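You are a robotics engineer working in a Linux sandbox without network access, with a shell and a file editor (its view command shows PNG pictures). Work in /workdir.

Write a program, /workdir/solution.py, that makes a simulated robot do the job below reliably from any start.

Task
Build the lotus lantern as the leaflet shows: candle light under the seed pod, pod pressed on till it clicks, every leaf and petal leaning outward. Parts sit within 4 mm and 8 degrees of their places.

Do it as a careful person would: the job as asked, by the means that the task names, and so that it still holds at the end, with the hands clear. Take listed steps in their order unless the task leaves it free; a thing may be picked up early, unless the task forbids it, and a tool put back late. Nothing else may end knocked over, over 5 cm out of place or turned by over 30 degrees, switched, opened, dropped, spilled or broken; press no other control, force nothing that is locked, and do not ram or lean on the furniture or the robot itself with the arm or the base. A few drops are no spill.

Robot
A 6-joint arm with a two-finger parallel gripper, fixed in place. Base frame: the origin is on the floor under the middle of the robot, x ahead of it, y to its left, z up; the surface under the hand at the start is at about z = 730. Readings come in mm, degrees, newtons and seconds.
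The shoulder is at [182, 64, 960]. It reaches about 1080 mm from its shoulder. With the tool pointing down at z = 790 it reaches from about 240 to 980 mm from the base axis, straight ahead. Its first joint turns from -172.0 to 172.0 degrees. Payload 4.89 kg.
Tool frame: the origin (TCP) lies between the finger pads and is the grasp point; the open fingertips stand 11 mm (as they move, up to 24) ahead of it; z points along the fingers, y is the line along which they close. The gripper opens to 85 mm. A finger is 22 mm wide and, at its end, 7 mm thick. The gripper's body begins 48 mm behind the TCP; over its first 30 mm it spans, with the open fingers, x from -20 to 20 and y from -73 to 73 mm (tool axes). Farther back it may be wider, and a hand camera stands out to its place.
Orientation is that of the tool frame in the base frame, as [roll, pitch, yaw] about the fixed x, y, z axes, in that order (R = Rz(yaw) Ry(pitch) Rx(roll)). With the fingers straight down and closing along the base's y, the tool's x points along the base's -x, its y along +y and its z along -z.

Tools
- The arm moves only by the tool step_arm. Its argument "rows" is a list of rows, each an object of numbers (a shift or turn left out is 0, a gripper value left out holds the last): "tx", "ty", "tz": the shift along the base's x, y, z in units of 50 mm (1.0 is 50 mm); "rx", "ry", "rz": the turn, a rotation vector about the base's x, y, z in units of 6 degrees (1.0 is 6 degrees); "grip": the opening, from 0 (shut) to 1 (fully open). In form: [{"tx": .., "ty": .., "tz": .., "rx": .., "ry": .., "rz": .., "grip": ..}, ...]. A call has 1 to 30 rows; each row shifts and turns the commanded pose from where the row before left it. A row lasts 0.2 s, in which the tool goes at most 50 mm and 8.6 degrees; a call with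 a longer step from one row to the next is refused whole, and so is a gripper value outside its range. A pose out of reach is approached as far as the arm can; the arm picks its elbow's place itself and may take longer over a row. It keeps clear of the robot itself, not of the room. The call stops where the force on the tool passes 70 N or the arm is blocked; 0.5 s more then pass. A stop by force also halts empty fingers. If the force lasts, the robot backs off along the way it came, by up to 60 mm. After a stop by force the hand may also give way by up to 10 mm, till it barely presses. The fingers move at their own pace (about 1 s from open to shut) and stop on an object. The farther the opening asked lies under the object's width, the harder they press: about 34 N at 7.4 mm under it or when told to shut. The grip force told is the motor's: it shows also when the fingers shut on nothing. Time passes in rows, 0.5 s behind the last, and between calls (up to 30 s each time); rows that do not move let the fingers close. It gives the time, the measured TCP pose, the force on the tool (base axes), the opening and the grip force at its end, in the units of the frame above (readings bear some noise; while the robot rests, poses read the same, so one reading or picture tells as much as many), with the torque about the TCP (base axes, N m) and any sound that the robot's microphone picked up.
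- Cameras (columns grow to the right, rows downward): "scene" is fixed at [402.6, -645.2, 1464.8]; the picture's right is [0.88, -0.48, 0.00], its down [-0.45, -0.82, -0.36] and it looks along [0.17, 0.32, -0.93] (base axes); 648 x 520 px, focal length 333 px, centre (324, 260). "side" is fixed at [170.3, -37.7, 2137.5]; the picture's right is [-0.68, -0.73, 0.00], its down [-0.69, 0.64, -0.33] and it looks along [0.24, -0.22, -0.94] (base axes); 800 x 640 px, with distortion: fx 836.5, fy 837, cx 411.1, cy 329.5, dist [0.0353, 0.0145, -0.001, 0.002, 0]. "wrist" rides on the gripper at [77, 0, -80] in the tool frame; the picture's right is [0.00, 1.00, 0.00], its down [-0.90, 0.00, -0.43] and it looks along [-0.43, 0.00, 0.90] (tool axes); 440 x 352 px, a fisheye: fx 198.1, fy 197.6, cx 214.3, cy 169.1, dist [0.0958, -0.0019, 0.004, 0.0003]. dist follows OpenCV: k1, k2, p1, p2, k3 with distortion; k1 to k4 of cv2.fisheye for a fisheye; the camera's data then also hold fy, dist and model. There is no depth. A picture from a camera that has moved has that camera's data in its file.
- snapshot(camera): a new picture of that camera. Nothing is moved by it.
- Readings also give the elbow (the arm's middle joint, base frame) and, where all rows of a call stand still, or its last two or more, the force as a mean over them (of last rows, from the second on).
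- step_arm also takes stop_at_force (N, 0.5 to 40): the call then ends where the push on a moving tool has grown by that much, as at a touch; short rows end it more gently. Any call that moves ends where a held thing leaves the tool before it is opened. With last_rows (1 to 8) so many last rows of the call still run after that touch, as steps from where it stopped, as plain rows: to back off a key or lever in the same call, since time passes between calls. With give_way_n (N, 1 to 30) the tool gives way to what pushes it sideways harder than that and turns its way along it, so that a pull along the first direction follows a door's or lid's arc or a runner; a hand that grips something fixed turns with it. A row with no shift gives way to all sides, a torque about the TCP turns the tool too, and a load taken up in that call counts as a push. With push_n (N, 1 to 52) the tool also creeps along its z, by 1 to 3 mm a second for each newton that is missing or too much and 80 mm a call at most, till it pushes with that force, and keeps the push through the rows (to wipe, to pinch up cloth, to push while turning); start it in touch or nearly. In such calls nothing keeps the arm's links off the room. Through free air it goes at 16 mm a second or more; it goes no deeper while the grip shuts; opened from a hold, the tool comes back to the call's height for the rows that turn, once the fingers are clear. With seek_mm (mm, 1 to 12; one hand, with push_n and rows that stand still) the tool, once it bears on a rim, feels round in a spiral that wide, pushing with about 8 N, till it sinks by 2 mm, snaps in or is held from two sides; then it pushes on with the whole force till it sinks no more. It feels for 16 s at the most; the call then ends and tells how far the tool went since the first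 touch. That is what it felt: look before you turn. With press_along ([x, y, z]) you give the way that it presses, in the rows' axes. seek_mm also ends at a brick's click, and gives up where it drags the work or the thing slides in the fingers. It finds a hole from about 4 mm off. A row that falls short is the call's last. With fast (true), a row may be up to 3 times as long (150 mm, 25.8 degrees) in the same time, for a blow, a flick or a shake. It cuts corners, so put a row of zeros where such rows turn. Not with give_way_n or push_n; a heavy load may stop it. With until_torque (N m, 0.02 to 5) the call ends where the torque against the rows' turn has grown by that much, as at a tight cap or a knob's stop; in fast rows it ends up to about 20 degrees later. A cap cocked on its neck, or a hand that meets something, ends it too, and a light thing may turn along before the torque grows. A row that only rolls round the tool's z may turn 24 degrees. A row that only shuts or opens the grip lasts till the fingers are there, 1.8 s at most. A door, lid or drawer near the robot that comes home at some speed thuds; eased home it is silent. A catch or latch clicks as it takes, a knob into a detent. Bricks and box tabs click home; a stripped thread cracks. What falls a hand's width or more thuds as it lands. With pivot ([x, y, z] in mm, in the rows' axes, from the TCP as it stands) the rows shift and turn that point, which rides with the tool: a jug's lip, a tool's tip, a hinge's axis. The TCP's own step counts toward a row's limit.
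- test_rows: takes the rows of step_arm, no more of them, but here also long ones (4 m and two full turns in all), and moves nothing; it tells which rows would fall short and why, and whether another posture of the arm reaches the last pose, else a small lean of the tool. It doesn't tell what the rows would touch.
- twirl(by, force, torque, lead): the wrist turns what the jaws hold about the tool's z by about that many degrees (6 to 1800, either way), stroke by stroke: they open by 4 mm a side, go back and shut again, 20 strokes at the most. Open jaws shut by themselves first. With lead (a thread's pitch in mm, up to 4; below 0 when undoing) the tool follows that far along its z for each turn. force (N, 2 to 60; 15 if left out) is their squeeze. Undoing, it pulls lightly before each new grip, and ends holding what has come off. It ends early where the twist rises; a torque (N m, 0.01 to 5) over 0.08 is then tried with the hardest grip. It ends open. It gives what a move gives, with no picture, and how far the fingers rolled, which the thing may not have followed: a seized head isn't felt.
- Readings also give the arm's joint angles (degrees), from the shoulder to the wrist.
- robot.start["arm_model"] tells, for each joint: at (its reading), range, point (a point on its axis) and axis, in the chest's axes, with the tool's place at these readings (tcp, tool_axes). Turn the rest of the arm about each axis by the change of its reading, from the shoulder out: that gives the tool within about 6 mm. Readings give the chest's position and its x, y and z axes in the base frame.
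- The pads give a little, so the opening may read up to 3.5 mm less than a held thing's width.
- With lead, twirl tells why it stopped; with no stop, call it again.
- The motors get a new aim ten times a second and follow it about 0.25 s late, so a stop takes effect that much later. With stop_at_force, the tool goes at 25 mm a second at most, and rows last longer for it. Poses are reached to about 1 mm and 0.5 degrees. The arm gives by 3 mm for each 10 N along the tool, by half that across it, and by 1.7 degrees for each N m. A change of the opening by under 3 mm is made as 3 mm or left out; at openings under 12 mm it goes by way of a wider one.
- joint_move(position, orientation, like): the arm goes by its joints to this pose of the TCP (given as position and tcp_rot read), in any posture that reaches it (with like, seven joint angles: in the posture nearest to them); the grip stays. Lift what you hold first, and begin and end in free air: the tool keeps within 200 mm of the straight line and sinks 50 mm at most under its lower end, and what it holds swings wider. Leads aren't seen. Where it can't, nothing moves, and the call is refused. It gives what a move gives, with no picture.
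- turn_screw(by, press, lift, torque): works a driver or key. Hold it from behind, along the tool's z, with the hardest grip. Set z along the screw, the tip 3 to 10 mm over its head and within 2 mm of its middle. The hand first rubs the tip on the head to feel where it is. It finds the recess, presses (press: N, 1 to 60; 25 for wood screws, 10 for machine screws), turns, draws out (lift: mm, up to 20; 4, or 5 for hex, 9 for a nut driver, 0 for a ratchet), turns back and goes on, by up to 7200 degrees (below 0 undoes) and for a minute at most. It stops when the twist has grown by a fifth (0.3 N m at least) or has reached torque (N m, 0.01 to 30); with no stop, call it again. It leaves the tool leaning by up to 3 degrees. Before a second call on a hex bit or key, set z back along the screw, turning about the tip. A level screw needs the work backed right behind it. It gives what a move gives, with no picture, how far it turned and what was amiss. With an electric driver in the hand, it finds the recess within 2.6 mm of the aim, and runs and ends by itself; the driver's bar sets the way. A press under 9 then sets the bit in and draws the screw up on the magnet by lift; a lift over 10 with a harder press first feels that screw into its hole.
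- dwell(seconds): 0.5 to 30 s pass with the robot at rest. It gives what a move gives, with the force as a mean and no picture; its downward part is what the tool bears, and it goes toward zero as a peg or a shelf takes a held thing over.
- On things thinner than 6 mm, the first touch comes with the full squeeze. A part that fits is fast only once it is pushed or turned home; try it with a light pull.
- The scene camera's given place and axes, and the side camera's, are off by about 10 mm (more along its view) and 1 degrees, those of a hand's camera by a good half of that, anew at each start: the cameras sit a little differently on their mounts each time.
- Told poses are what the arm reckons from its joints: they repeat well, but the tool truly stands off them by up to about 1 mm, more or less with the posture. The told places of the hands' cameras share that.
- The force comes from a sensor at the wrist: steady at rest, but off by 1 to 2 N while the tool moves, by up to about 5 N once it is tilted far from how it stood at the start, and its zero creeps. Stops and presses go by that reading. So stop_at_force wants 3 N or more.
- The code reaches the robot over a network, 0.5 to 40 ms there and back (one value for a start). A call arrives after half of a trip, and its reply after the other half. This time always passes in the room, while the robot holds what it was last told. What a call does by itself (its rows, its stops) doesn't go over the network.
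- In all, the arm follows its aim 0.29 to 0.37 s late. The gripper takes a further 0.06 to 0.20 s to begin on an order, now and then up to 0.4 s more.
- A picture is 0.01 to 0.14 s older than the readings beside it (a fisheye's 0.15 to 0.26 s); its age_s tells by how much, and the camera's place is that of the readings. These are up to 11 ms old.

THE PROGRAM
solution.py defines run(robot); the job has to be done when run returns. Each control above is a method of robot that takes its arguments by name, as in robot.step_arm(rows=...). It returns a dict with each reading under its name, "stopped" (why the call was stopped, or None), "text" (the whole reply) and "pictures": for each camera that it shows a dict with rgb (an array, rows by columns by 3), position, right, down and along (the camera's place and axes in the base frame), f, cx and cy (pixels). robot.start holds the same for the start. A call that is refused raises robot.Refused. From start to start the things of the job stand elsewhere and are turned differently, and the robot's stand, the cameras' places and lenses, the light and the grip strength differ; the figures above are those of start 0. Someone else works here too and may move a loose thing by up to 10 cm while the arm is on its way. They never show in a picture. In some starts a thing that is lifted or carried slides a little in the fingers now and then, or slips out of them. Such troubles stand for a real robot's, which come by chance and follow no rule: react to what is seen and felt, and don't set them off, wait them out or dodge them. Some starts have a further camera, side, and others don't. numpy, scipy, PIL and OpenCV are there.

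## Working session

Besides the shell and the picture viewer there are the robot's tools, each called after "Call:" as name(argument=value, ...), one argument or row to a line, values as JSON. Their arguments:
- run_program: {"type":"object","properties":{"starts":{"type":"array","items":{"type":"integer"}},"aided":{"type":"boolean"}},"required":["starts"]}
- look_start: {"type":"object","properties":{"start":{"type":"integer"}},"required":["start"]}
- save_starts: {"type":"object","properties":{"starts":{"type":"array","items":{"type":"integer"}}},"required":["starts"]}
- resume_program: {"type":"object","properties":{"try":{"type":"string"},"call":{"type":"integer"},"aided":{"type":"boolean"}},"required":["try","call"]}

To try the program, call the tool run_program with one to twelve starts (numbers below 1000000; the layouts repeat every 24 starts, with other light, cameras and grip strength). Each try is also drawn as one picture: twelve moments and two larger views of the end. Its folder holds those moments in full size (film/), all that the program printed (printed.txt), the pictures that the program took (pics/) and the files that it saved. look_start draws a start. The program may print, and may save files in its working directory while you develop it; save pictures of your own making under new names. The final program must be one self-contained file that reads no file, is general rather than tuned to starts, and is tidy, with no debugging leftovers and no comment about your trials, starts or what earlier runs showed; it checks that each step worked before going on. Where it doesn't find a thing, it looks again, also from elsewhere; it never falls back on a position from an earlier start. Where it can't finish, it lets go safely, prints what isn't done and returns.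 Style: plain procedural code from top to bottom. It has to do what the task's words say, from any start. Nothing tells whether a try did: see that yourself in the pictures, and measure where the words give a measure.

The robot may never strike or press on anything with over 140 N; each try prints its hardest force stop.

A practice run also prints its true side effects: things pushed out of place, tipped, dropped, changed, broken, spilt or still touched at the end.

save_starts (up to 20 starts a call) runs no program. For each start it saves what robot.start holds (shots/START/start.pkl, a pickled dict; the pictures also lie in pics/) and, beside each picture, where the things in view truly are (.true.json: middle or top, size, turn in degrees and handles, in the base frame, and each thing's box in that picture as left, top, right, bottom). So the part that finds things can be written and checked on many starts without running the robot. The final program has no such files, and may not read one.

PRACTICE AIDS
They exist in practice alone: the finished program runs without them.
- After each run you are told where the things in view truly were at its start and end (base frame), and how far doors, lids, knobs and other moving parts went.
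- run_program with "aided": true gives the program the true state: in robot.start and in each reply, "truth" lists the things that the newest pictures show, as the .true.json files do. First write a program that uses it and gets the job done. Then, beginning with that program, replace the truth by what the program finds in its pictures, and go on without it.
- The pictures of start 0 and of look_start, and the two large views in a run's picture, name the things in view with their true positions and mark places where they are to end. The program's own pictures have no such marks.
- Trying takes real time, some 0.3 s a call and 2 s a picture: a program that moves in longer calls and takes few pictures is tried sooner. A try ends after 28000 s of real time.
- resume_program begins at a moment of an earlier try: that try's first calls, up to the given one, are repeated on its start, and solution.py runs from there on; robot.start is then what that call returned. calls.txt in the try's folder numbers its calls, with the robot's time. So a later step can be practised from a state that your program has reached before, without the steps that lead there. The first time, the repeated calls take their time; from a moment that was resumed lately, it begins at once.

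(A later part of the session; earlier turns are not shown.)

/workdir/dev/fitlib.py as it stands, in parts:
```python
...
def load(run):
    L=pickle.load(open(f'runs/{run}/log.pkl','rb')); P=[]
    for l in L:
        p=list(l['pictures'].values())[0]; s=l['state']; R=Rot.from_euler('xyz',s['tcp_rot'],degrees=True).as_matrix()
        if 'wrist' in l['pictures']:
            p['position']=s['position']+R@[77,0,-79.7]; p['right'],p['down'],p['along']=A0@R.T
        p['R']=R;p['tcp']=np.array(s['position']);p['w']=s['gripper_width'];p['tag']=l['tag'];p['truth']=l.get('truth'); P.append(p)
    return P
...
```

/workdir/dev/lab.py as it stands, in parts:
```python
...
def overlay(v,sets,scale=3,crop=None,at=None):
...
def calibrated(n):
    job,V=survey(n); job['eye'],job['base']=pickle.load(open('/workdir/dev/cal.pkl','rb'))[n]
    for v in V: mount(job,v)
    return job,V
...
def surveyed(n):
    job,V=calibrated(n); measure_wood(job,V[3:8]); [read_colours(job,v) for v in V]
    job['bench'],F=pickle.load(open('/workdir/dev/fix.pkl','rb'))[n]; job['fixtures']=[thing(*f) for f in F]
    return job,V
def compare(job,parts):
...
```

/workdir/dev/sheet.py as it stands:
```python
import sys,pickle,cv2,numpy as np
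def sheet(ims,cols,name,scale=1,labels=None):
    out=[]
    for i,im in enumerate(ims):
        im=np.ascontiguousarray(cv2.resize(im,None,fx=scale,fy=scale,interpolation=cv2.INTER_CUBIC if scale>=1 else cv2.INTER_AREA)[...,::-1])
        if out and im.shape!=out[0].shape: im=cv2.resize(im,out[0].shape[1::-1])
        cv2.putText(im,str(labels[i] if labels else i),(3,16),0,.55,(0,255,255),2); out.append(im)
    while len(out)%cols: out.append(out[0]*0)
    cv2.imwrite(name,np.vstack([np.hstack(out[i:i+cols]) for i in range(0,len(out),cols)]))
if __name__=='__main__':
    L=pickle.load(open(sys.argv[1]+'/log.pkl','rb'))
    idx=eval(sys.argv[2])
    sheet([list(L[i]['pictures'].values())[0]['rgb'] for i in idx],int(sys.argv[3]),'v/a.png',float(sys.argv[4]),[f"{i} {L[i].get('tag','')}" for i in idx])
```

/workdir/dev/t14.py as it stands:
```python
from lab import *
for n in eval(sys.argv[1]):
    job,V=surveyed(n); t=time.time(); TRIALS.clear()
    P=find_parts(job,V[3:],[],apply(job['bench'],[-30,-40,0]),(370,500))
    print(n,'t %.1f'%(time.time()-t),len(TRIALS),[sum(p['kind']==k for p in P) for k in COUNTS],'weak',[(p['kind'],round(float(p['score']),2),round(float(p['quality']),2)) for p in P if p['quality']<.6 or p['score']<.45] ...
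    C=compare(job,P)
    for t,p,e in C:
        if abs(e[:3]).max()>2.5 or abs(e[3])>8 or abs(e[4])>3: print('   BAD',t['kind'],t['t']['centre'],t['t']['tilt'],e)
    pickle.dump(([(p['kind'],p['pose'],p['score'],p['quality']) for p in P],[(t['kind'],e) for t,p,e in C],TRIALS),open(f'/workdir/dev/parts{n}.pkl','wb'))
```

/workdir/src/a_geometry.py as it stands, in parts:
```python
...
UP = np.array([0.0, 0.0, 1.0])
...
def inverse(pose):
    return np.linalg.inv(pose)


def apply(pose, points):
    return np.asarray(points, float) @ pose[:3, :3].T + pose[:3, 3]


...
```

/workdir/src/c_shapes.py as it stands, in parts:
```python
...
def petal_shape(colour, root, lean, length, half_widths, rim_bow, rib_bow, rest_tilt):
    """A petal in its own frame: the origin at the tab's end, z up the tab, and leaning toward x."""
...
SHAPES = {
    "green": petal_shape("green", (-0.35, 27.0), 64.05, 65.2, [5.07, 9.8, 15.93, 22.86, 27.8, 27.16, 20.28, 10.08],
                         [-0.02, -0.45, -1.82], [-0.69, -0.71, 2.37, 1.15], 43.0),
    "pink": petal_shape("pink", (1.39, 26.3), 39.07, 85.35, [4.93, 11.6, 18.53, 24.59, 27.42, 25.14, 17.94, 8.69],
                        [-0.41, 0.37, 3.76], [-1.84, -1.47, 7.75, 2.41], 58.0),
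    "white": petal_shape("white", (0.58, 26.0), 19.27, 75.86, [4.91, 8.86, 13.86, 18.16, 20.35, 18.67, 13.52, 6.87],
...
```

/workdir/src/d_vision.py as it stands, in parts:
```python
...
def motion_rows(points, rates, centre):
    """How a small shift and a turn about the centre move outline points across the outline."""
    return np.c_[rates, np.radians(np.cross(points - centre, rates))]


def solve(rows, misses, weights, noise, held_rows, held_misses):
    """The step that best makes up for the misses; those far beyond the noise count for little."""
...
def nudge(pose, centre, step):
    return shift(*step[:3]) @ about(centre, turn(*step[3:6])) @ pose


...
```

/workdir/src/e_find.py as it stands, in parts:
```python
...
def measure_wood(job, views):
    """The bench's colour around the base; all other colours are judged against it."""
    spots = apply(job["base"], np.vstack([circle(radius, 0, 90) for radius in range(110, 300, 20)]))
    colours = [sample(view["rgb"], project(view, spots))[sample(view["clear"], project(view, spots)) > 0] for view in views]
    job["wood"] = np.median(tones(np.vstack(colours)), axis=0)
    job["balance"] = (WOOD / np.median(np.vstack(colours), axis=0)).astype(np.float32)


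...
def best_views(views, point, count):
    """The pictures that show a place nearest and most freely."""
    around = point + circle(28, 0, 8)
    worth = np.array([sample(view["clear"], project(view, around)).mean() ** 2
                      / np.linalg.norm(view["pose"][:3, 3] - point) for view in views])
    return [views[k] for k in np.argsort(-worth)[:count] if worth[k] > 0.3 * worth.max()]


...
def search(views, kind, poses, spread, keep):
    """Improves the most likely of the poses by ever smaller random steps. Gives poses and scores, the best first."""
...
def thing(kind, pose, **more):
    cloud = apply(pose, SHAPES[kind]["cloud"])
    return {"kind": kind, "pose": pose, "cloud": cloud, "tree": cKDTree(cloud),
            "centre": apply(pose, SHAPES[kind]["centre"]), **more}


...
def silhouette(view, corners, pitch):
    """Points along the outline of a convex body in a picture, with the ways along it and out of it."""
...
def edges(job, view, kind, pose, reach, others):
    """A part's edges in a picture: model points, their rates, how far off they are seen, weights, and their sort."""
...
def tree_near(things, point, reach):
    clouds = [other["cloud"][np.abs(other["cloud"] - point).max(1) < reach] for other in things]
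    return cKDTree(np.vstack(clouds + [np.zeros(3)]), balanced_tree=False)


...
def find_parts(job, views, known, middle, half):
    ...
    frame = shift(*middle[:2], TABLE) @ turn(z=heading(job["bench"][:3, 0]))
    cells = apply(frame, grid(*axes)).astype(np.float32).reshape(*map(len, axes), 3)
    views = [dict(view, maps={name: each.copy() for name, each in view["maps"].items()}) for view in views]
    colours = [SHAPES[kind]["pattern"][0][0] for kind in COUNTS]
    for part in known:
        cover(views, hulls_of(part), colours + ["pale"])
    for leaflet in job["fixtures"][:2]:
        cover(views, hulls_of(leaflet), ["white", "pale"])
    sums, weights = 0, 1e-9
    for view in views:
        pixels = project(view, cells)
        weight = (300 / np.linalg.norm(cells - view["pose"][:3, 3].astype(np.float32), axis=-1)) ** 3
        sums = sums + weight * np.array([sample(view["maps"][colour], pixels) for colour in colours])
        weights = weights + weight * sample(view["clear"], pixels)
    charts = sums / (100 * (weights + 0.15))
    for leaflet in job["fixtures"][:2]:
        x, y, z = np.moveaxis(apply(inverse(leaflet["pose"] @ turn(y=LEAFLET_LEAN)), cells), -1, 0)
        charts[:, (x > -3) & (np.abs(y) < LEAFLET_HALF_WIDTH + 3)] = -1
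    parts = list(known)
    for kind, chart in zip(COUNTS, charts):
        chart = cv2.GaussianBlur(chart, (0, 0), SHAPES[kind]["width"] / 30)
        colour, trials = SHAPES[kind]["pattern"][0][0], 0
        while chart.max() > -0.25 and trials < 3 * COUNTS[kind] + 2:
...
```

```bash
cd /workdir && python3 - <<'E'
s=open('src/e_find.py').read()
s=s.replace("sums, weights = 0, 1e-9","sums, weights = -10, 0.1").replace("charts = sums / (100 * (weights + 0.15))","charts = sums / (100 * weights)").replace("if worth[k] > 0.3 * worth.max()","if worth[k] >= 0.3 * worth.max()")
open('src/e_find.py','w').write(s)
E
cat > dev/par.sh <<'E'
#!/bin/bash
cd /workdir; python3 dev/$1 "range(0,12)" ${@:2} > /tmp/a.txt 2>&1 & python3 dev/$1 "range(12,24)" ${@:2} > /tmp/b.txt 2>&1; wait; cat /tmp/a.txt /tmp/b.txt
E
chmod +x dev/par.sh; dev/par.sh t14.py
```

```text
0 t 11.2 52 [3, 1, 4, 11, 10] weak [('candle', 0.34, 0.53), ('pink', 0.36, 0.83), ('pink', 0.41, 0.83), ('pink', 0.31, 0.79), ('white', 0.45, 0.59), ('white', 0.44, 0.66), ('white', 0.32, 0.5), ('white', 0.31, 0.57), ('white', 0.5, 0.44)]
   BAD white [762.0, -359.0, 736.0] 72 [ 0.03 -0.39  1.26 11.05 -0.56]
   BAD white [714.0, -690.0, 736.0] 72 [ 0.43 -0.39  0.84 12.73  2.43]
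1 t 9.8 42 [2, 1, 4, 10, 8] weak [('candle', 0.35, 0.77), ('pink', 0.37, 0.72), ('pink', 0.39, 0.44), ('pink', 0.33, 0.48), ('white', 0.36, 0.42), ('white', 0.47, 0.53)]
   BAD green [710.0, 673.0, 739.0] 54 [ 0.2   2.24 -0.49  2.89  3.08]
   BAD green [559.0, 298.0, 732.0] 43 [ 2.62  0.96 -0.44  0.47 -0.25]
   BAD white [588.0, 476.0, 748.0] 72 [  0.82  -0.04   2.42 -12.64   1.05]
2 t 10.2 45 [1, 1, 4, 10, 10] weak [('pink', 0.35, 0.77), ('pink', 0.31, 0.46), ('pink', 0.37, 0.87), ('white', 0.4, 0.58), ('white', 0.43, 0.42)]
3 t 9.5 40 [1, 1, 4, 11, 10] weak [('candle', 0.36, 0.87), ('pink', 0.42, 0.71), ('pink', 0.33, 0.48), ('pink', 0.34, 0.42), ('pink', 0.3, 0.43), ('pink', 0.44, 0.67), ('white', 0.56, 0.58), ('white', 0.32, 0.67), ('white', 0.51, 0.52)]
   BAD pink [548.0, -126.0, 787.0] 3 [-1.03  0.29  7.71 -6.62  3.79]
   BAD pink [620.0, -129.0, 787.0] 3 [-2.62 -0.26  1.99  0.4   0.59]
   BAD pink [766.0, -118.0, 747.0] 59 [-0.47 -0.67  2.59  0.34  1.07]
   BAD pink [405.0, -109.0, 734.0] 58 [-0.39 -0.87  3.09 -1.27 -1.82]
   BAD pink [552.0, -192.0, 746.0] 58 [ 0.43 -1.6   2.85  0.66 -0.87]
   BAD white [418.0, -677.0, 736.0] 72 [  1.13   0.99   4.15 -10.66   0.89]
   BAD white [416.0, -526.0, 736.0] 72 [ 0.97 -0.5   3.09 -6.17  0.37]
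4 t 10.2 47 [1, 1, 4, 10, 9] weak [('pink', 0.46, 0.57), ('pink', 0.31, 0.75), ('pink', 0.35, 0.81), ('white', 0.41, 0.59), ('white', 0.52, 0.52), ('white', 0.35, 0.72), ('white', 0.4, 0.5)]
   BAD pink [783.0, 2.0, 734.0] 58 [-0.38 -0.11  2.53 -2.77 -2.13]
   BAD white [808.0, -479.0, 759.0] 45 [ -55.24 -191.67  -23.09   51.99   25.65]
   BAD white [752.0, -670.0, 736.0] 72 [ 0.76 -0.67 -0.09 11.99 -1.35]
5 t 13.4 51 [2, 1, 4, 13, 13] weak [('candle', 0.44, 0.63), ('candle', 0.41, 0.47), ('pink', 0.38, 0.42), ('pink', 0.34, 0.43), ('pink', 0.33, 0.48), ('pink', 0.36, 0.78), ('white', 0.42, 0.64), ('white', 0.42, 0.49), ('white', 0.33, 0.43)]
   BAD pink [837.0, 40.0, 734.0] 58 [-1.43  1.21  3.06 -1.54 -1.84]
   BAD pink [834.0, -42.0, 787.0] 3 [-2.61  1.08  0.72  1.42  0.2 ]
   BAD pink [576.0, -241.0, 734.0] 58 [-0.4   0.01  2.8  -1.22  0.96]
   BAD white [883.0, -349.0, 736.0] 72 [0.03 1.44 1.22 9.15 0.43]
   BAD white [803.0, -667.0, 736.0] 72 [ 2.6   1.33 -0.88 -9.5  -2.14]
6 t 10.3 56 [1, 1, 4, 11, 11] weak [('candle', 0.45, 0.73), ('pink', 0.4, 0.71), ('pink', 0.43, 0.77), ('pink', 0.44, 0.94), ('pink', 0.33, 0.41), ('pink', 0.33, 0.89), ('white', 0.5, 0.43), ('white', 0.4, 0.55), ('white', 0.54, 0.45), ('white', 0.32, 0.63)]
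   BAD green [676.0, -676.0, 733.0] 46 [-13.05   0.01  -2.08 159.14 -26.22]
   BAD pink [894.0, 25.0, 734.0] 58 [ 1.05 -0.91  2.64  0.02 -1.29]
   BAD white [818.0, -300.0, 736.0] 72 [ 0.46 -0.08  2.74 -9.03 -2.86]
   BAD white [722.0, -393.0, 736.0] 72 [ 1.22 -0.64  2.21 -4.39 -4.32]
7 t 9.9 48 [1, 1, 4, 11, 12] weak [('pink', 0.39, 0.93), ('pink', 0.31, 0.77), ('pink', 0.31, 0.41), ('white', 0.51, 0.52), ('white', 0.58, 0.48), ('white', 0.31, 0.78), ('white', 0.5, 0.49)]
   BAD green [729.0, -605.0, 768.0] 3 [-1.53  0.19 -0.47  0.21  4.65]
   BAD pink [809.0, -162.0, 787.0] 3 [-2.6   0.33  0.38 -0.02  0.54]
   BAD white [531.0, -541.0, 747.0] 94 [-0.97 -0.27  0.37 16.47  0.6 ]
   BAD white [799.0, -400.0, 736.0] 72 [ 0.25  0.7   1.09 -9.19 -2.96]
8 t 11.4 49 [1, 1, 4, 8, 8] weak [('pink', 0.53, 0.57), ('pink', 0.42, 0.66), ('pink', 0.42, 0.61), ('white', 0.65, 0.57), ('white', 0.51, 0.43), ('white', 0.56, 0.49), ('white', 0.3, 0.6)]
   BAD pink [383.0, -242.0, 734.0] 58 [-0.56 -0.8   2.65 -2.88  0.13]
   BAD pink [883.0, -83.0, 734.0] 58 [-2.75  0.7   2.34  0.29 -0.02]
9 t 10.8 58 [3, 1, 4, 9, 12] weak [('candle', 0.37, 0.65), ('pod', 0.37, 0.63), ('pink', 0.37, 0.7), ('white', 0.54, 0.53), ('white', 0.33, 0.48), ('white', 0.35, 0.55), ('white', 0.44, 0.46), ('white', 0.53, 0.51), ('white', 0.4, 0.47)]
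   BAD white [472.0, -540.0, 736.0] 72 [-0.2   1.02  2.35 -8.98  0.07]
   BAD white [844.0, -657.0, 736.0] 72 [ -2.85  14.51  -0.02 172.28  -3.27]
10 t 10.1 47 [1, 1, 4, 12, 12] weak [('pink', 0.37, 0.79), ('pink', 0.33, 0.44), ('pink', 0.41, 0.69), ('pink', 0.4, 0.49), ('pink', 0.33, 0.82), ('white', 0.41, 0.57), ('white', 0.34, 0.69), ('white', 0.42, 0.67), ('white', 0.51, 0.53), ('white', 0.46, 0.51)]
   BAD pink [732.0, -65.0, 787.0] 3 [-2.69  0.45  0.81  0.67  0.81]
   BAD pink [804.0, -65.0, 787.0] 3 [-2.96  0.13  1.27  1.56  0.97]
   BAD pink [401.0, -152.0, 734.0] 58 [-0.69  0.44  2.77  1.38  0.67]
   BAD white [807.0, -406.0, 736.0] 72 [ 0.83  0.05  0.54  0.85 -3.18]
   BAD white [809.0, -332.0, 736.0] 72 [-1.16 -0.33  1.39 14.4   1.15]
11 t 8.9 34 [1, 1, 4, 10, 6] weak [('pink', 0.35, 0.41), ('pink', 0.32, 0.48), ('white', 0.35, 0.62), ('white', 0.32, 0.43), ('white', 0.38, 0.58)]
   BAD pink [177.0, 378.0, 734.0] 58 [-0.51 -0.66  2.7  -0.22  0.05]
   BAD pink [-11.0, 853.0, 734.0] 58 [-0.35 -1.8   3.18 -1.22  1.12]
   BAD white [490.0, 401.0, 739.0] 82 [ -0.72  -0.44   2.35 -13.1   -0.33]
   BAD white [436.0, 751.0, 736.0] 73 [  -8.64    0.25    5.04 -136.81   15.52]
12 t 9.9 56 [1, 1, 4, 12, 11] weak [('green', 0.49, 0.59), ('pink', 0.58, 0.55), ('pink', 0.52, 0.55), ('pink', 0.42, 0.53), ('pink', 0.36, 0.65), ('pink', 0.39, 0.61), ('pink', 0.34, 0.42), ('white', 0.38, 0.67), ('white', 0.55, 0.52), ('white', 0.38, 0.73), ('white', 0.35, 0.6), ('white', 0.34, 0.53)]
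   BAD green [602.0, -738.0, 732.0] 43 [ 4.34 -0.52 -2.   -1.08  0.07]
   BAD white [831.0, -360.0, 736.0] 72 [ 2.52  2.26 -0.78  4.46  1.2 ]
   BAD white [621.0, -474.0, 750.0] 58 [ 2.61 -0.36 -1.52  2.47  0.26]
   BAD white [755.0, -716.0, 736.0] 72 [ 4.14 -0.24 -2.09 -3.01 -1.19]
13 t 10.0 43 [1, 1, 4, 10, 12] weak [('candle', 0.36, 0.97), ('pink', 0.4, 0.84), ('pink', 0.31, 0.42), ('white', 0.63, 0.47), ('white', 0.61, 0.58), ('white', 0.36, 0.51), ('white', 0.34, 0.58), ('white', 0.3, 0.85)]
   BAD white [469.0, -578.0, 736.0] 72 [  -6.35    5.11    2.64 -152.56   14.03]
   BAD white [832.0, -322.0, 736.0] 72 [  0.26   1.1    1.06 -13.04   1.18]
14 t 10.6 56 [2, 1, 4, 10, 11] weak [('candle', 0.5, 0.59), ('pink', 0.31, 0.44), ('white', 0.35, 0.54)]
   BAD pink [387.0, -47.0, 734.0] 58 [ 1.72  1.05  3.02 -1.84 -0.03]
   BAD white [871.0, -554.0, 736.0] 72 [ -5.56  15.66   3.75 178.7    3.5 ]
15 t 10.3 53 [1, 1, 4, 11, 10] weak [('candle', 0.45, 0.81), ('pink', 0.43, 0.75), ('pink', 0.32, 0.45), ('pink', 0.48, 0.56), ('pink', 0.31, 0.45), ('white', 0.31, 0.72), ('white', 0.31, 0.49)]
   BAD green [772.0, -682.0, 732.0] 43 [ -5.24   4.98  24.71   0.41 127.78]
   BAD pink [764.0, -223.0, 734.0] 58 [-75.05 102.65  23.04 116.61  -7.43]
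   BAD white [562.0, -621.0, 741.0] 66 [ 0.81 -1.55 -0.71  0.33 -3.27]
16 t 12.3 57 [1, 1, 4, 10, 13] weak [('pink', 0.31, 0.43), ('pink', 0.42, 0.57), ('white', 0.53, 0.44), ('white', 0.35, 0.43), ('white', 0.43, 0.6), ('white', 0.34, 0.78), ('white', 0.34, 0.44)]
   BAD pink [706.0, -33.0, 757.0] 46 [ 11.87  -1.95   2.2  165.57   7.45]
   BAD white [895.0, -500.0, 736.0] 72 [ 0.48 -0.81  0.01 13.29 -0.94]
   BAD white [669.0, -621.0, 736.0] 72 [ 0.64 -0.59  0.08 11.71  0.39]
17 t 13.2 57 [4, 1, 4, 11, 9] weak [('candle', 0.42, 0.64), ('candle', 0.36, 0.74), ('candle', 0.55, 0.44), ('candle', 0.32, 0.6), ('pink', 0.39, 0.65), ('pink', 0.31, 0.45), ('pink', 0.4, 0.72), ('pink', 0.38, 0.4), ('white', 0.34, 0.49), ('white', 0.53, 0.54)]
   BAD white [718.0, -507.0, 741.0] 71 [-14.07   0.44   2.22 -75.82   5.23]
18 t 10.8 59 [5, 1, 4, 10, 10] weak [('candle', 0.4, 0.76), ('pink', 0.36, 0.54), ('pink', 0.31, 0.42), ('white', 0.47, 0.5), ('white', 0.46, 0.54), ('white', 0.59, 0.54), ('white', 0.51, 0.56)]
   BAD pink [448.0, -143.0, 734.0] 58 [ 2.01  1.95  2.65 -2.15 -0.72]
   BAD white [475.0, -344.0, 736.0] 72 [ 0.98  2.53  1.73  3.85 -0.81]
19 t 11.5 56 [2, 1, 4, 12, 13] weak [('pod', 0.4, 0.57), ('pink', 0.31, 0.4), ('pink', 0.38, 0.73), ('pink', 0.32, 0.85), ('white', 0.36, 0.76), ('white', 0.56, 0.57), ('white', 0.41, 0.57), ('white', 0.38, 0.49), ('white', 0.57, 0.59), ('white', 0.31, 0.56), ('white', 0.4, 0.56)]
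   BAD pink [946.0, -18.0, 734.0] 58 [ 0.06 -1.65  3.29  1.16 -1.22]
   BAD white [532.0, -675.0, 736.0] 72 [ -0.16  -0.49  -0.05 -12.48   0.05]
   BAD white [848.0, -411.0, 736.0] 72 [  0.21  -0.29   0.87 -10.14  -3.21]
20 t 11.5 50 [2, 1, 4, 10, 11] weak [('candle', 0.37, 0.73), ('pink', 0.45, 0.52), ('pink', 0.39, 0.59), ('pink', 0.36, 0.47), ('pink', 0.43, 0.72), ('white', 0.71, 0.59), ('white', 0.46, 0.51), ('white', 0.58, 0.55), ('white', 0.52, 0.46), ('white', 0.44, 0.59), ('white', 0.36, 0.54)]
   BAD white [775.0, -692.0, 753.0] 51 [-2.27  4.52  1.9  12.5  51.7 ]
   BAD white [657.0, -600.0, 753.0] 84 [ -0.68  -2.15  -2.31 -12.92   3.77]
21 t 11.8 51 [2, 1, 4, 9, 6] weak [('candle', 0.31, 0.56), ('pink', 0.36, 0.52), ('pink', 0.32, 0.4), ('white', 0.58, 0.54)]
   BAD pink [785.0, -169.0, 736.0] 59 [   1.89  -23.97    3.99 -158.98   -3.66]
   BAD white [517.0, -499.0, 740.0] 67 [ -0.6    0.62  -2.8  -22.94  30.25]
22 t 10.3 47 [2, 1, 4, 9, 11] weak [('candle', 0.77, 0.47), ('pink', 0.43, 0.67), ('white', 0.32, 0.66), ('white', 0.47, 0.58), ('white', 0.55, 0.54), ('white', 0.41, 0.55), ('white', 0.49, 0.59)]
   BAD pink [342.0, 365.0, 734.0] 58 [-0.15  0.84  2.64 -0.06  0.17]
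   BAD pink [249.0, 362.0, 734.0] 58 [ 0.25  0.19  2.55  1.75 -1.08]
   BAD white [446.0, 675.0, 740.0] 67 [  0.15   0.76   2.72 -12.32  -3.13]
   BAD white [433.0, 643.0, 737.0] 73 [ 1.55 -0.09 -1.44  2.57 -6.53]
23 t 10.6 49 [1, 1, 4, 11, 12] weak [('pink', 0.36, 0.67), ('pink', 0.33, 0.45), ('pink', 0.32, 0.43), ('white', 0.38, 0.76), ('white', 0.48, 0.46), ('white', 0.5, 0.49), ('white', 0.57, 0.52), ('white', 0.44, 0.71), ('white', 0.4, 0.44)]
   BAD white [630.0, -461.0, 748.0] 72 [ 0.24 -0.33  0.41 -8.4   1.83]
   BAD white [511.0, -606.0, 736.0] 72 [ 0.16 -0.26  0.57 -8.71  0.36]
```

```bash
cd /workdir && cat > dev/t15.py <<'E'
from lab import *
# show detections: args list of (n, filter)
ims=[];lab=[]
for n in eval(sys.argv[1]):
    job,V=surveyed(n); P,_,_=pickle.load(open(f'/workdir/dev/parts{n}.pkl','rb'))
    for k,pose,s,q in P:
        c=apply(pose,SHAPES[k]['centre'])
        if eval(sys.argv[2]):
            for v in best_views(V[3:],c,2):
                X=np.vstack([silhouette(v,apply(pose,SHAPES[k]['solid']),3.5)[0]]+([apply(pose,SHAPES[k][z][0]) for z in('rim','rib')] if k in RINGS else []))
                ims.append(overlay(v,[(X,(0,0,255))],2,(190,190),c)); lab.append('%d %s %.2f %.2f z%d'%(n,k[0],s,q,c[2]-730))
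sheet(ims[:48],8,'/workdir/v/a.png',1,lab)
E
python3 dev/t15.py "[0,6,17,19]" "s<.45"
```

```text
(no output)
```

View /workdir/v/a.png

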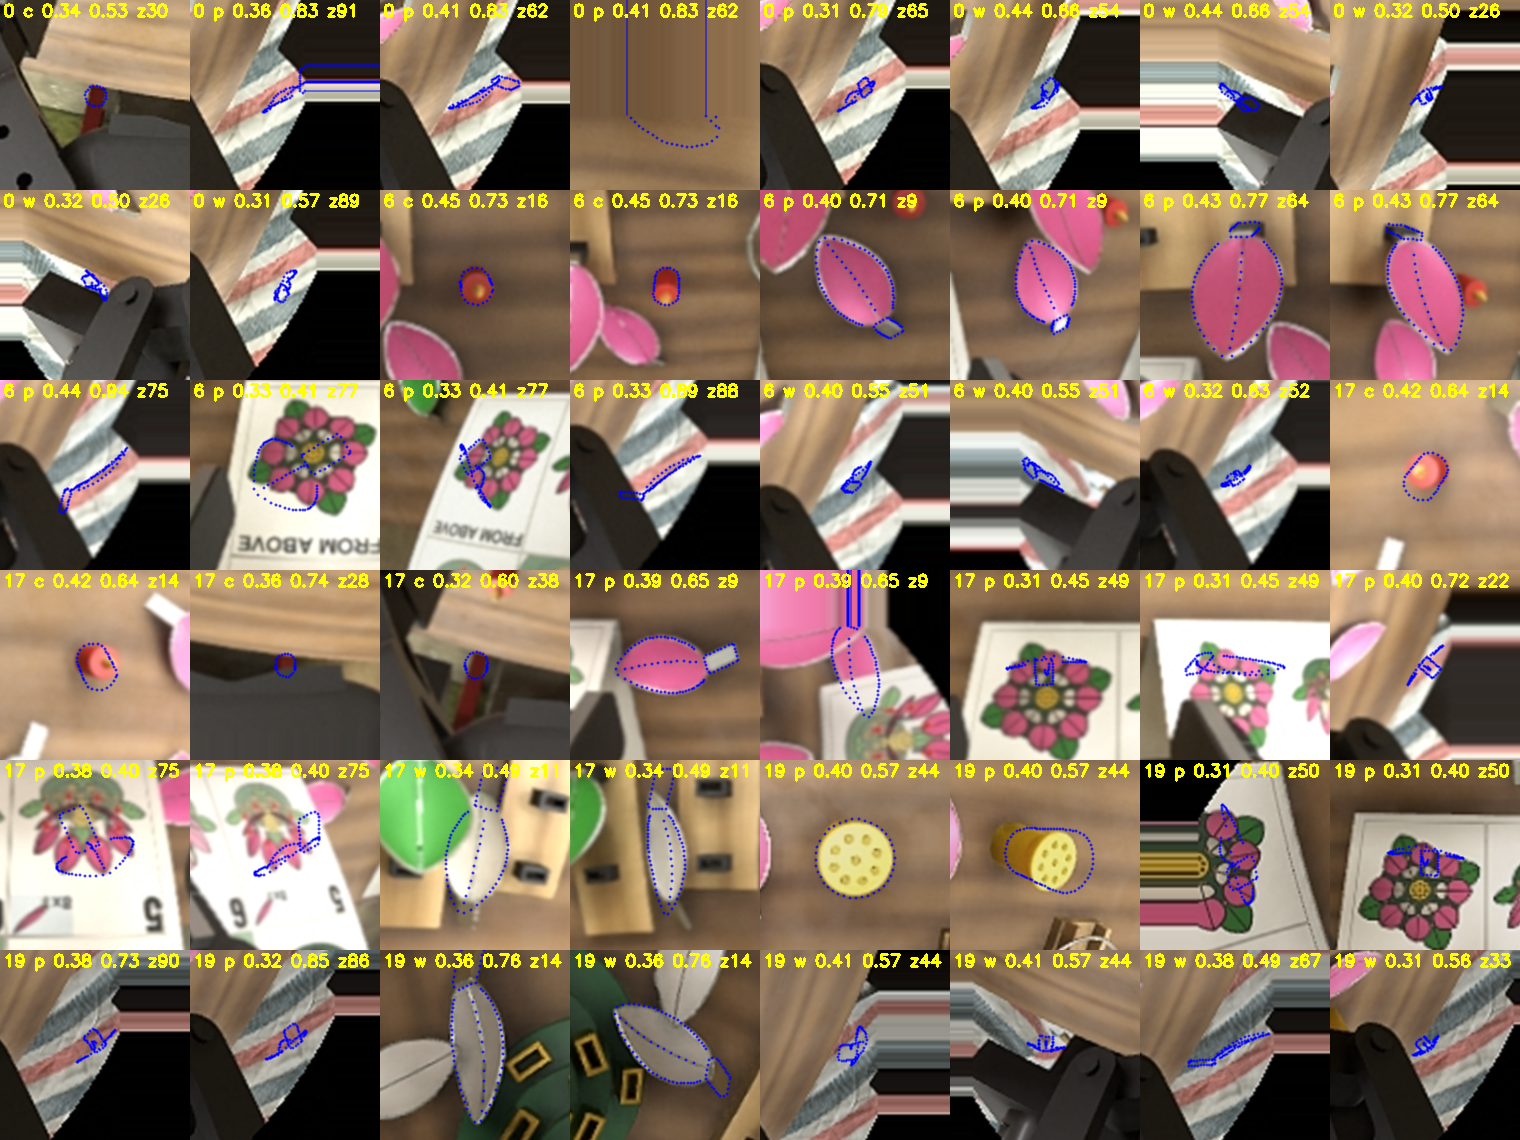

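```bash
cd /workdir && cat > dev/t16.py <<'E'
from lab import *
import re
src=open('/workdir/src/c_shapes.py').read()
kind=sys.argv[1]
m=re.search(r'petal_shape\(("%s".*?)\),\n    "'%kind,src,re.S); A=eval('('+m.group(1)+')')
p0=np.r_[A[1],A[2],A[3],A[4],A[5],A[6]]; rest=A[7]
mk=lambda p: petal_shape(kind,p[:2],p[2],p[3],list(p[4:12]),p[12:15],p[15:19],rest)
D=[]
for n in range(24):
    job,V=calibrated(n); measure_wood(job,V[3:8]); P,_,_=pickle.load(open(f'/workdir/dev/parts{n}.pkl','rb'))
    parts=[thing(k,pose,quality=q) for k,pose,s,q in P if s>.42]
    F=[thing(*f) for f in pickle.load(open('/workdir/dev/fix.pkl','rb'))[n][1]]+[thing('base',job['base'])]
    for t,p,e in compare(job,parts):
        if t['kind']==kind and abs(e[:3]).max()<3.5 and abs(e[3])<14 and abs(e[4])<4:
            vs=best_views(V[3:],p['centre'],7)
            D.append(dict(job={'balance':job['balance']},views=vs,pose=p['pose'],t=t,others=tree_near([o for o in parts+F if o is not p],p['centre'],130),flat=t['t']['tilt']==rest and t['t']['centre'][2]=={'green':732,'pink':734,'white':736}[kind],tz=job['base'][2,3]))
print(len(D),sum(d['flat'] for d in D))
p=p0.copy(); extra=np.zeros(4)
pts=lambda s:np.vstack([s['rim'][0],s['rib'][0]])
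for it in range(7):
    SHAPES[kind]=mk(p); X0=pts(SHAPES[kind]); dX=np.array([(pts(mk(p+.01*e))-X0)/.01 for e in np.eye(19)]); tr=cKDTree(X0)
    H=np.zeros((23,23)); g=np.zeros(23); R={}
    for d in D:
        pose=d['pose']; X,rates,miss,w,sorts=(np.concatenate(e) for e in zip(*[edges(d['job'],v,kind,pose,2.5 if it<2 else 1.5,d['others']) for v in d['views']]))
        L=apply(inverse(pose),X); rl=rates@pose[:3,:3]; idx=tr.query(L)[1]; tab=sorts=='tab'
        Js=np.einsum('pnk,nk->np',dX[:,idx],rl)*~tab[:,None]
        Je=np.c_[rl[:,0]*L[:,0]/2.5*tab,rl[:,1]*L[:,1]/7*tab,tab,sorts=='rim']; miss=miss-Je@extra
        c=apply(pose,SHAPES[kind]['centre']); Jp=motion_rows(X,rates,c); J=np.c_[Jp,Js,Je]
        w=w/(1+(miss/.45)**2); h=(J.T*w)@J; b=(J.T*w)@miss
        if d['flat']:
            a=np.zeros(29); a[3:6]=pose[:3,1]; h+=5*np.outer(a,a); b+=5*a*(rest-np.degrees(np.arctan2(-pose[2,0],pose[2,2])))
            a=np.zeros(29); a[3:6]=np.cross(pose[:3,1],UP); h+=5*np.outer(a,a); b+=5*a*(-np.degrees(pose[2,1]))
        h[:6,:6]+=np.eye(6)*.01; hi=np.linalg.inv(h[:6,:6]); H+=h[6:,6:]-h[6:,:6]@hi@h[:6,6:]; g+=b[6:]-h[6:,:6]@hi@b[:6]; d['s']=(hi,h[:6,6:],b[:6],c)
        for s in ('tab','rim','rib'): R.setdefault(s,[]).append(miss[(sorts==s)&(w>0)])
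    pr=np.r_[np.ones(19)*.3,1,1,1,1]; pr[1]=30; pr[4]=10
    st=np.linalg.solve(H+np.diag(pr),g+pr*np.r_[p0-p,-extra]); p=p+st[:19]; extra=extra+st[19:]
    for d in D: hi,h,b,c=d['s']; d['pose']=nudge(d['pose'],c,hi@(b-h@st))
    print(it,{s:round(float(np.median(abs(np.concatenate(r)))),2) for s,r in R.items()},p[:4],extra)
r=lambda a:np.round(a,2).tolist()
print(f'petal_shape("{kind}", {tuple(r(p[:2]))}, {r(p[2])}, {r(p[3])}, {r(p[4:12])},\n {r(p[12:15])}, {r(p[15:19])}, {rest})')
S=mk(p); c=S['cloud']; mid=(c.min(0)+c.max(0))/2; print('bbox',c.max(0)-c.min(0),D[0]['t']['t']['size'],'width',S['width'],'centre',S['centre'])
for name,sel in (('flat',[d for d in D if d['flat']]),('stand',[d for d in D if d['t']['t']['tilt']<6])):
    E=np.array([apply(inverse(d['pose']),d['t']['t']['centre'])-mid for d in sel]); print(name,len(sel),'true centre - mid',np.median(E,0),E.std(0))
    Z=np.array([[apply(d['pose'],S['solid'])[:,2].min()-d['tz'],apply(d['pose'],S['rib'][0])[:,2].min()-d['tz'],apply(d['pose'],S['rim'][0])[:,2].min()-d['tz'],apply(d['pose'],S['centre'])[2]-d['tz'],np.degrees(np.arctan2(-d['pose'][2,0],d['pose'][2,2]))] for d in sel]); print('  z tab,rib,rim,centre,tilt',np.median(Z,0),Z.std(0))
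E
(python3 dev/t16.py pink > /tmp/a.txt 2>&1 & python3 dev/t16.py green >/tmp/b.txt 2>&1; python3 dev/t16.py white >>/tmp/b.txt 2>&1; wait; cat /tmp/a.txt /tmp/b.txt)
```

```text
176 82
0 {'tab': 0.66, 'rim': 0.24, 'rib': 0.36} [ 1.35 26.18 38.83 84.95] [-0.88 -0.28  0.09  0.05]
1 {'tab': 0.46, 'rim': 0.24, 'rib': 0.33} [ 1.45 26.17 38.9  84.73] [-1.43 -0.4   0.15  0.08]
2 {'tab': 0.28, 'rim': 0.19, 'rib': 0.29} [ 1.44 26.19 38.95 84.69] [-1.46 -0.37  0.13  0.08]
3 {'tab': 0.28, 'rim': 0.19, 'rib': 0.29} [ 1.45 26.2  38.99 84.65] [-1.5  -0.37  0.12  0.08]
4 {'tab': 0.27, 'rim': 0.19, 'rib': 0.29} [ 1.46 26.2  39.01 84.63] [-1.51 -0.37  0.12  0.08]
5 {'tab': 0.27, 'rim': 0.19, 'rib': 0.29} [ 1.45 26.2  39.03 84.64] [-1.52 -0.36  0.12  0.08]
6 {'tab': 0.26, 'rim': 0.19, 'rib': 0.29} [ 1.46 26.2  39.04 84.61] [-1.53 -0.37  0.12  0.08]
petal_shape("pink", (1.46, 26.2), 39.04, 84.61, [4.97, 11.72, 18.68, 24.51, 27.25, 25.0, 17.88, 8.76],
 [-0.64, 0.37, 3.78], [-0.81, -1.09, 7.25, 2.29], 58.0)
bbox [57.54 54.47 91.92] [57.0, 55.0, 92.0] width 56.11761015078563 centre [27.2   0.   52.17]
flat 82 true centre - mid [ 1.95 -0.07 -0.42] [0.76 0.8  0.73]
  z tab,rib,rim,centre,tilt [ 2.13  1.71  6.16  8.84 58.02] [0.51 0.55 0.56 0.54 0.1 ]
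stand 23 true centre - mid [ 1.8  -0.12 -0.64] [0.51 0.57 0.37]
  z tab,rib,rim,centre,tilt [13.67 43.71 43.72 64.41  3.23] [0.39 0.31 0.31 0.21 0.59]
92 59
0 {'tab': 0.46, 'rim': 0.22, 'rib': 0.32} [ 0.23 26.9  63.89 64.49] [-0.36 -0.21  0.02  0.06]
1 {'tab': 0.41, 'rim': 0.22, 'rib': 0.31} [ 0.55 26.89 63.93 64.16] [-0.55 -0.3   0.02  0.09]
2 {'tab': 0.29, 'rim': 0.17, 'rib': 0.27} [ 0.68 26.88 63.97 64.02] [-0.56 -0.34  0.03  0.08]
3 {'tab': 0.29, 'rim': 0.17, 'rib': 0.27} [ 0.77 26.87 63.98 63.94] [-0.58 -0.36  0.04  0.08]
4 {'tab': 0.29, 'rim': 0.17, 'rib': 0.27} [ 0.82 26.87 64.01 63.9 ] [-0.62 -0.38  0.05  0.08]
5 {'tab': 0.29, 'rim': 0.17, 'rib': 0.27} [ 0.87 26.87 64.03 63.86] [-0.64 -0.39  0.06  0.07]
6 {'tab': 0.29, 'rim': 0.17, 'rib': 0.27} [ 0.86 26.87 64.05 63.89] [-0.66 -0.4   0.06  0.07]
petal_shape("green", (0.86, 26.87), 64.05, 63.89, [5.08, 10.42, 16.59, 23.12, 27.63, 26.86, 19.96, 9.9],
 [-0.09, -0.64, -1.6], [-0.45, -1.14, 2.56, 1.66], 43.0)
bbox [60.81 56.08 54.83] [62.0, 57.0, 55.0] width 57.70721625109054 centre [28.31  0.   42.  ]
flat 59 true centre - mid [ 0.81 -0.17 -0.04] [0.81 0.79 0.73]
  z tab,rib,rim,centre,tilt [ 0.43  2.36  3.15 13.6  43.01] [0.68 0.68 0.68 0.68 0.1 ]
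stand 12 true centre - mid [ 0.7  -0.02 -0.51] [0.91 0.59 0.72]
  z tab,rib,rim,centre,tilt [13.25 40.38 42.15 53.68  3.27] [0.57 0.54 0.52 0.43 0.48]
79 48
0 {'tab': 0.61, 'rim': 0.31, 'rib': 0.27} [ 0.65 25.96 18.72 75.34] [-1.2  -0.28  0.16 -0.29]
1 {'tab': 0.37, 'rim': 0.3, 'rib': 0.25} [ 0.79 25.93 18.77 75.06] [-1.64 -0.37  0.2  -0.32]
2 {'tab': 0.24, 'rim': 0.26, 'rib': 0.23} [ 0.85 25.93 18.81 74.88] [-1.63 -0.38  0.2  -0.3 ]
3 {'tab': 0.24, 'rim': 0.25, 'rib': 0.23} [ 0.89 25.93 18.82 74.78] [-1.63 -0.39  0.2  -0.29]
4 {'tab': 0.23, 'rim': 0.25, 'rib': 0.23} [ 0.92 25.93 18.81 74.72] [-1.64 -0.39  0.2  -0.29]
5 {'tab': 0.23, 'rim': 0.25, 'rib': 0.23} [ 0.94 25.93 18.8  74.71] [-1.64 -0.38  0.19 -0.29]
6 {'tab': 0.23, 'rim': 0.25, 'rib': 0.23} [ 0.94 25.93 18.81 74.69] [-1.65 -0.38  0.2  -0.29]
petal_shape("white", (0.94, 25.93), 18.81, 74.69, [4.92, 10.13, 15.01, 18.92, 20.62, 18.91, 13.64, 6.73],
 [-0.62, 0.05, 4.86], [0.48, -0.82, 7.87, 1.33], 72.0)
bbox [28.9  41.2  96.63] [28.0, 41.0, 97.0] width 42.838764070719016 centre [15.52  0.   54.1 ]
flat 48 true centre - mid [ 1.39 -0.   -0.8 ] [0.7  0.57 0.94]
  z tab,rib,rim,centre,tilt [ 2.08  1.83  6.09  6.4  72.  ] [0.54 0.55 0.55 0.55 0.12]
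stand 1 true centre - mid [ 1.72  0.64 -0.66] [0. 0. 0.]
  z tab,rib,rim,centre,tilt [13.41 45.91 43.76 66.83  2.99] [0. 0. 0. 0. 0.]
```

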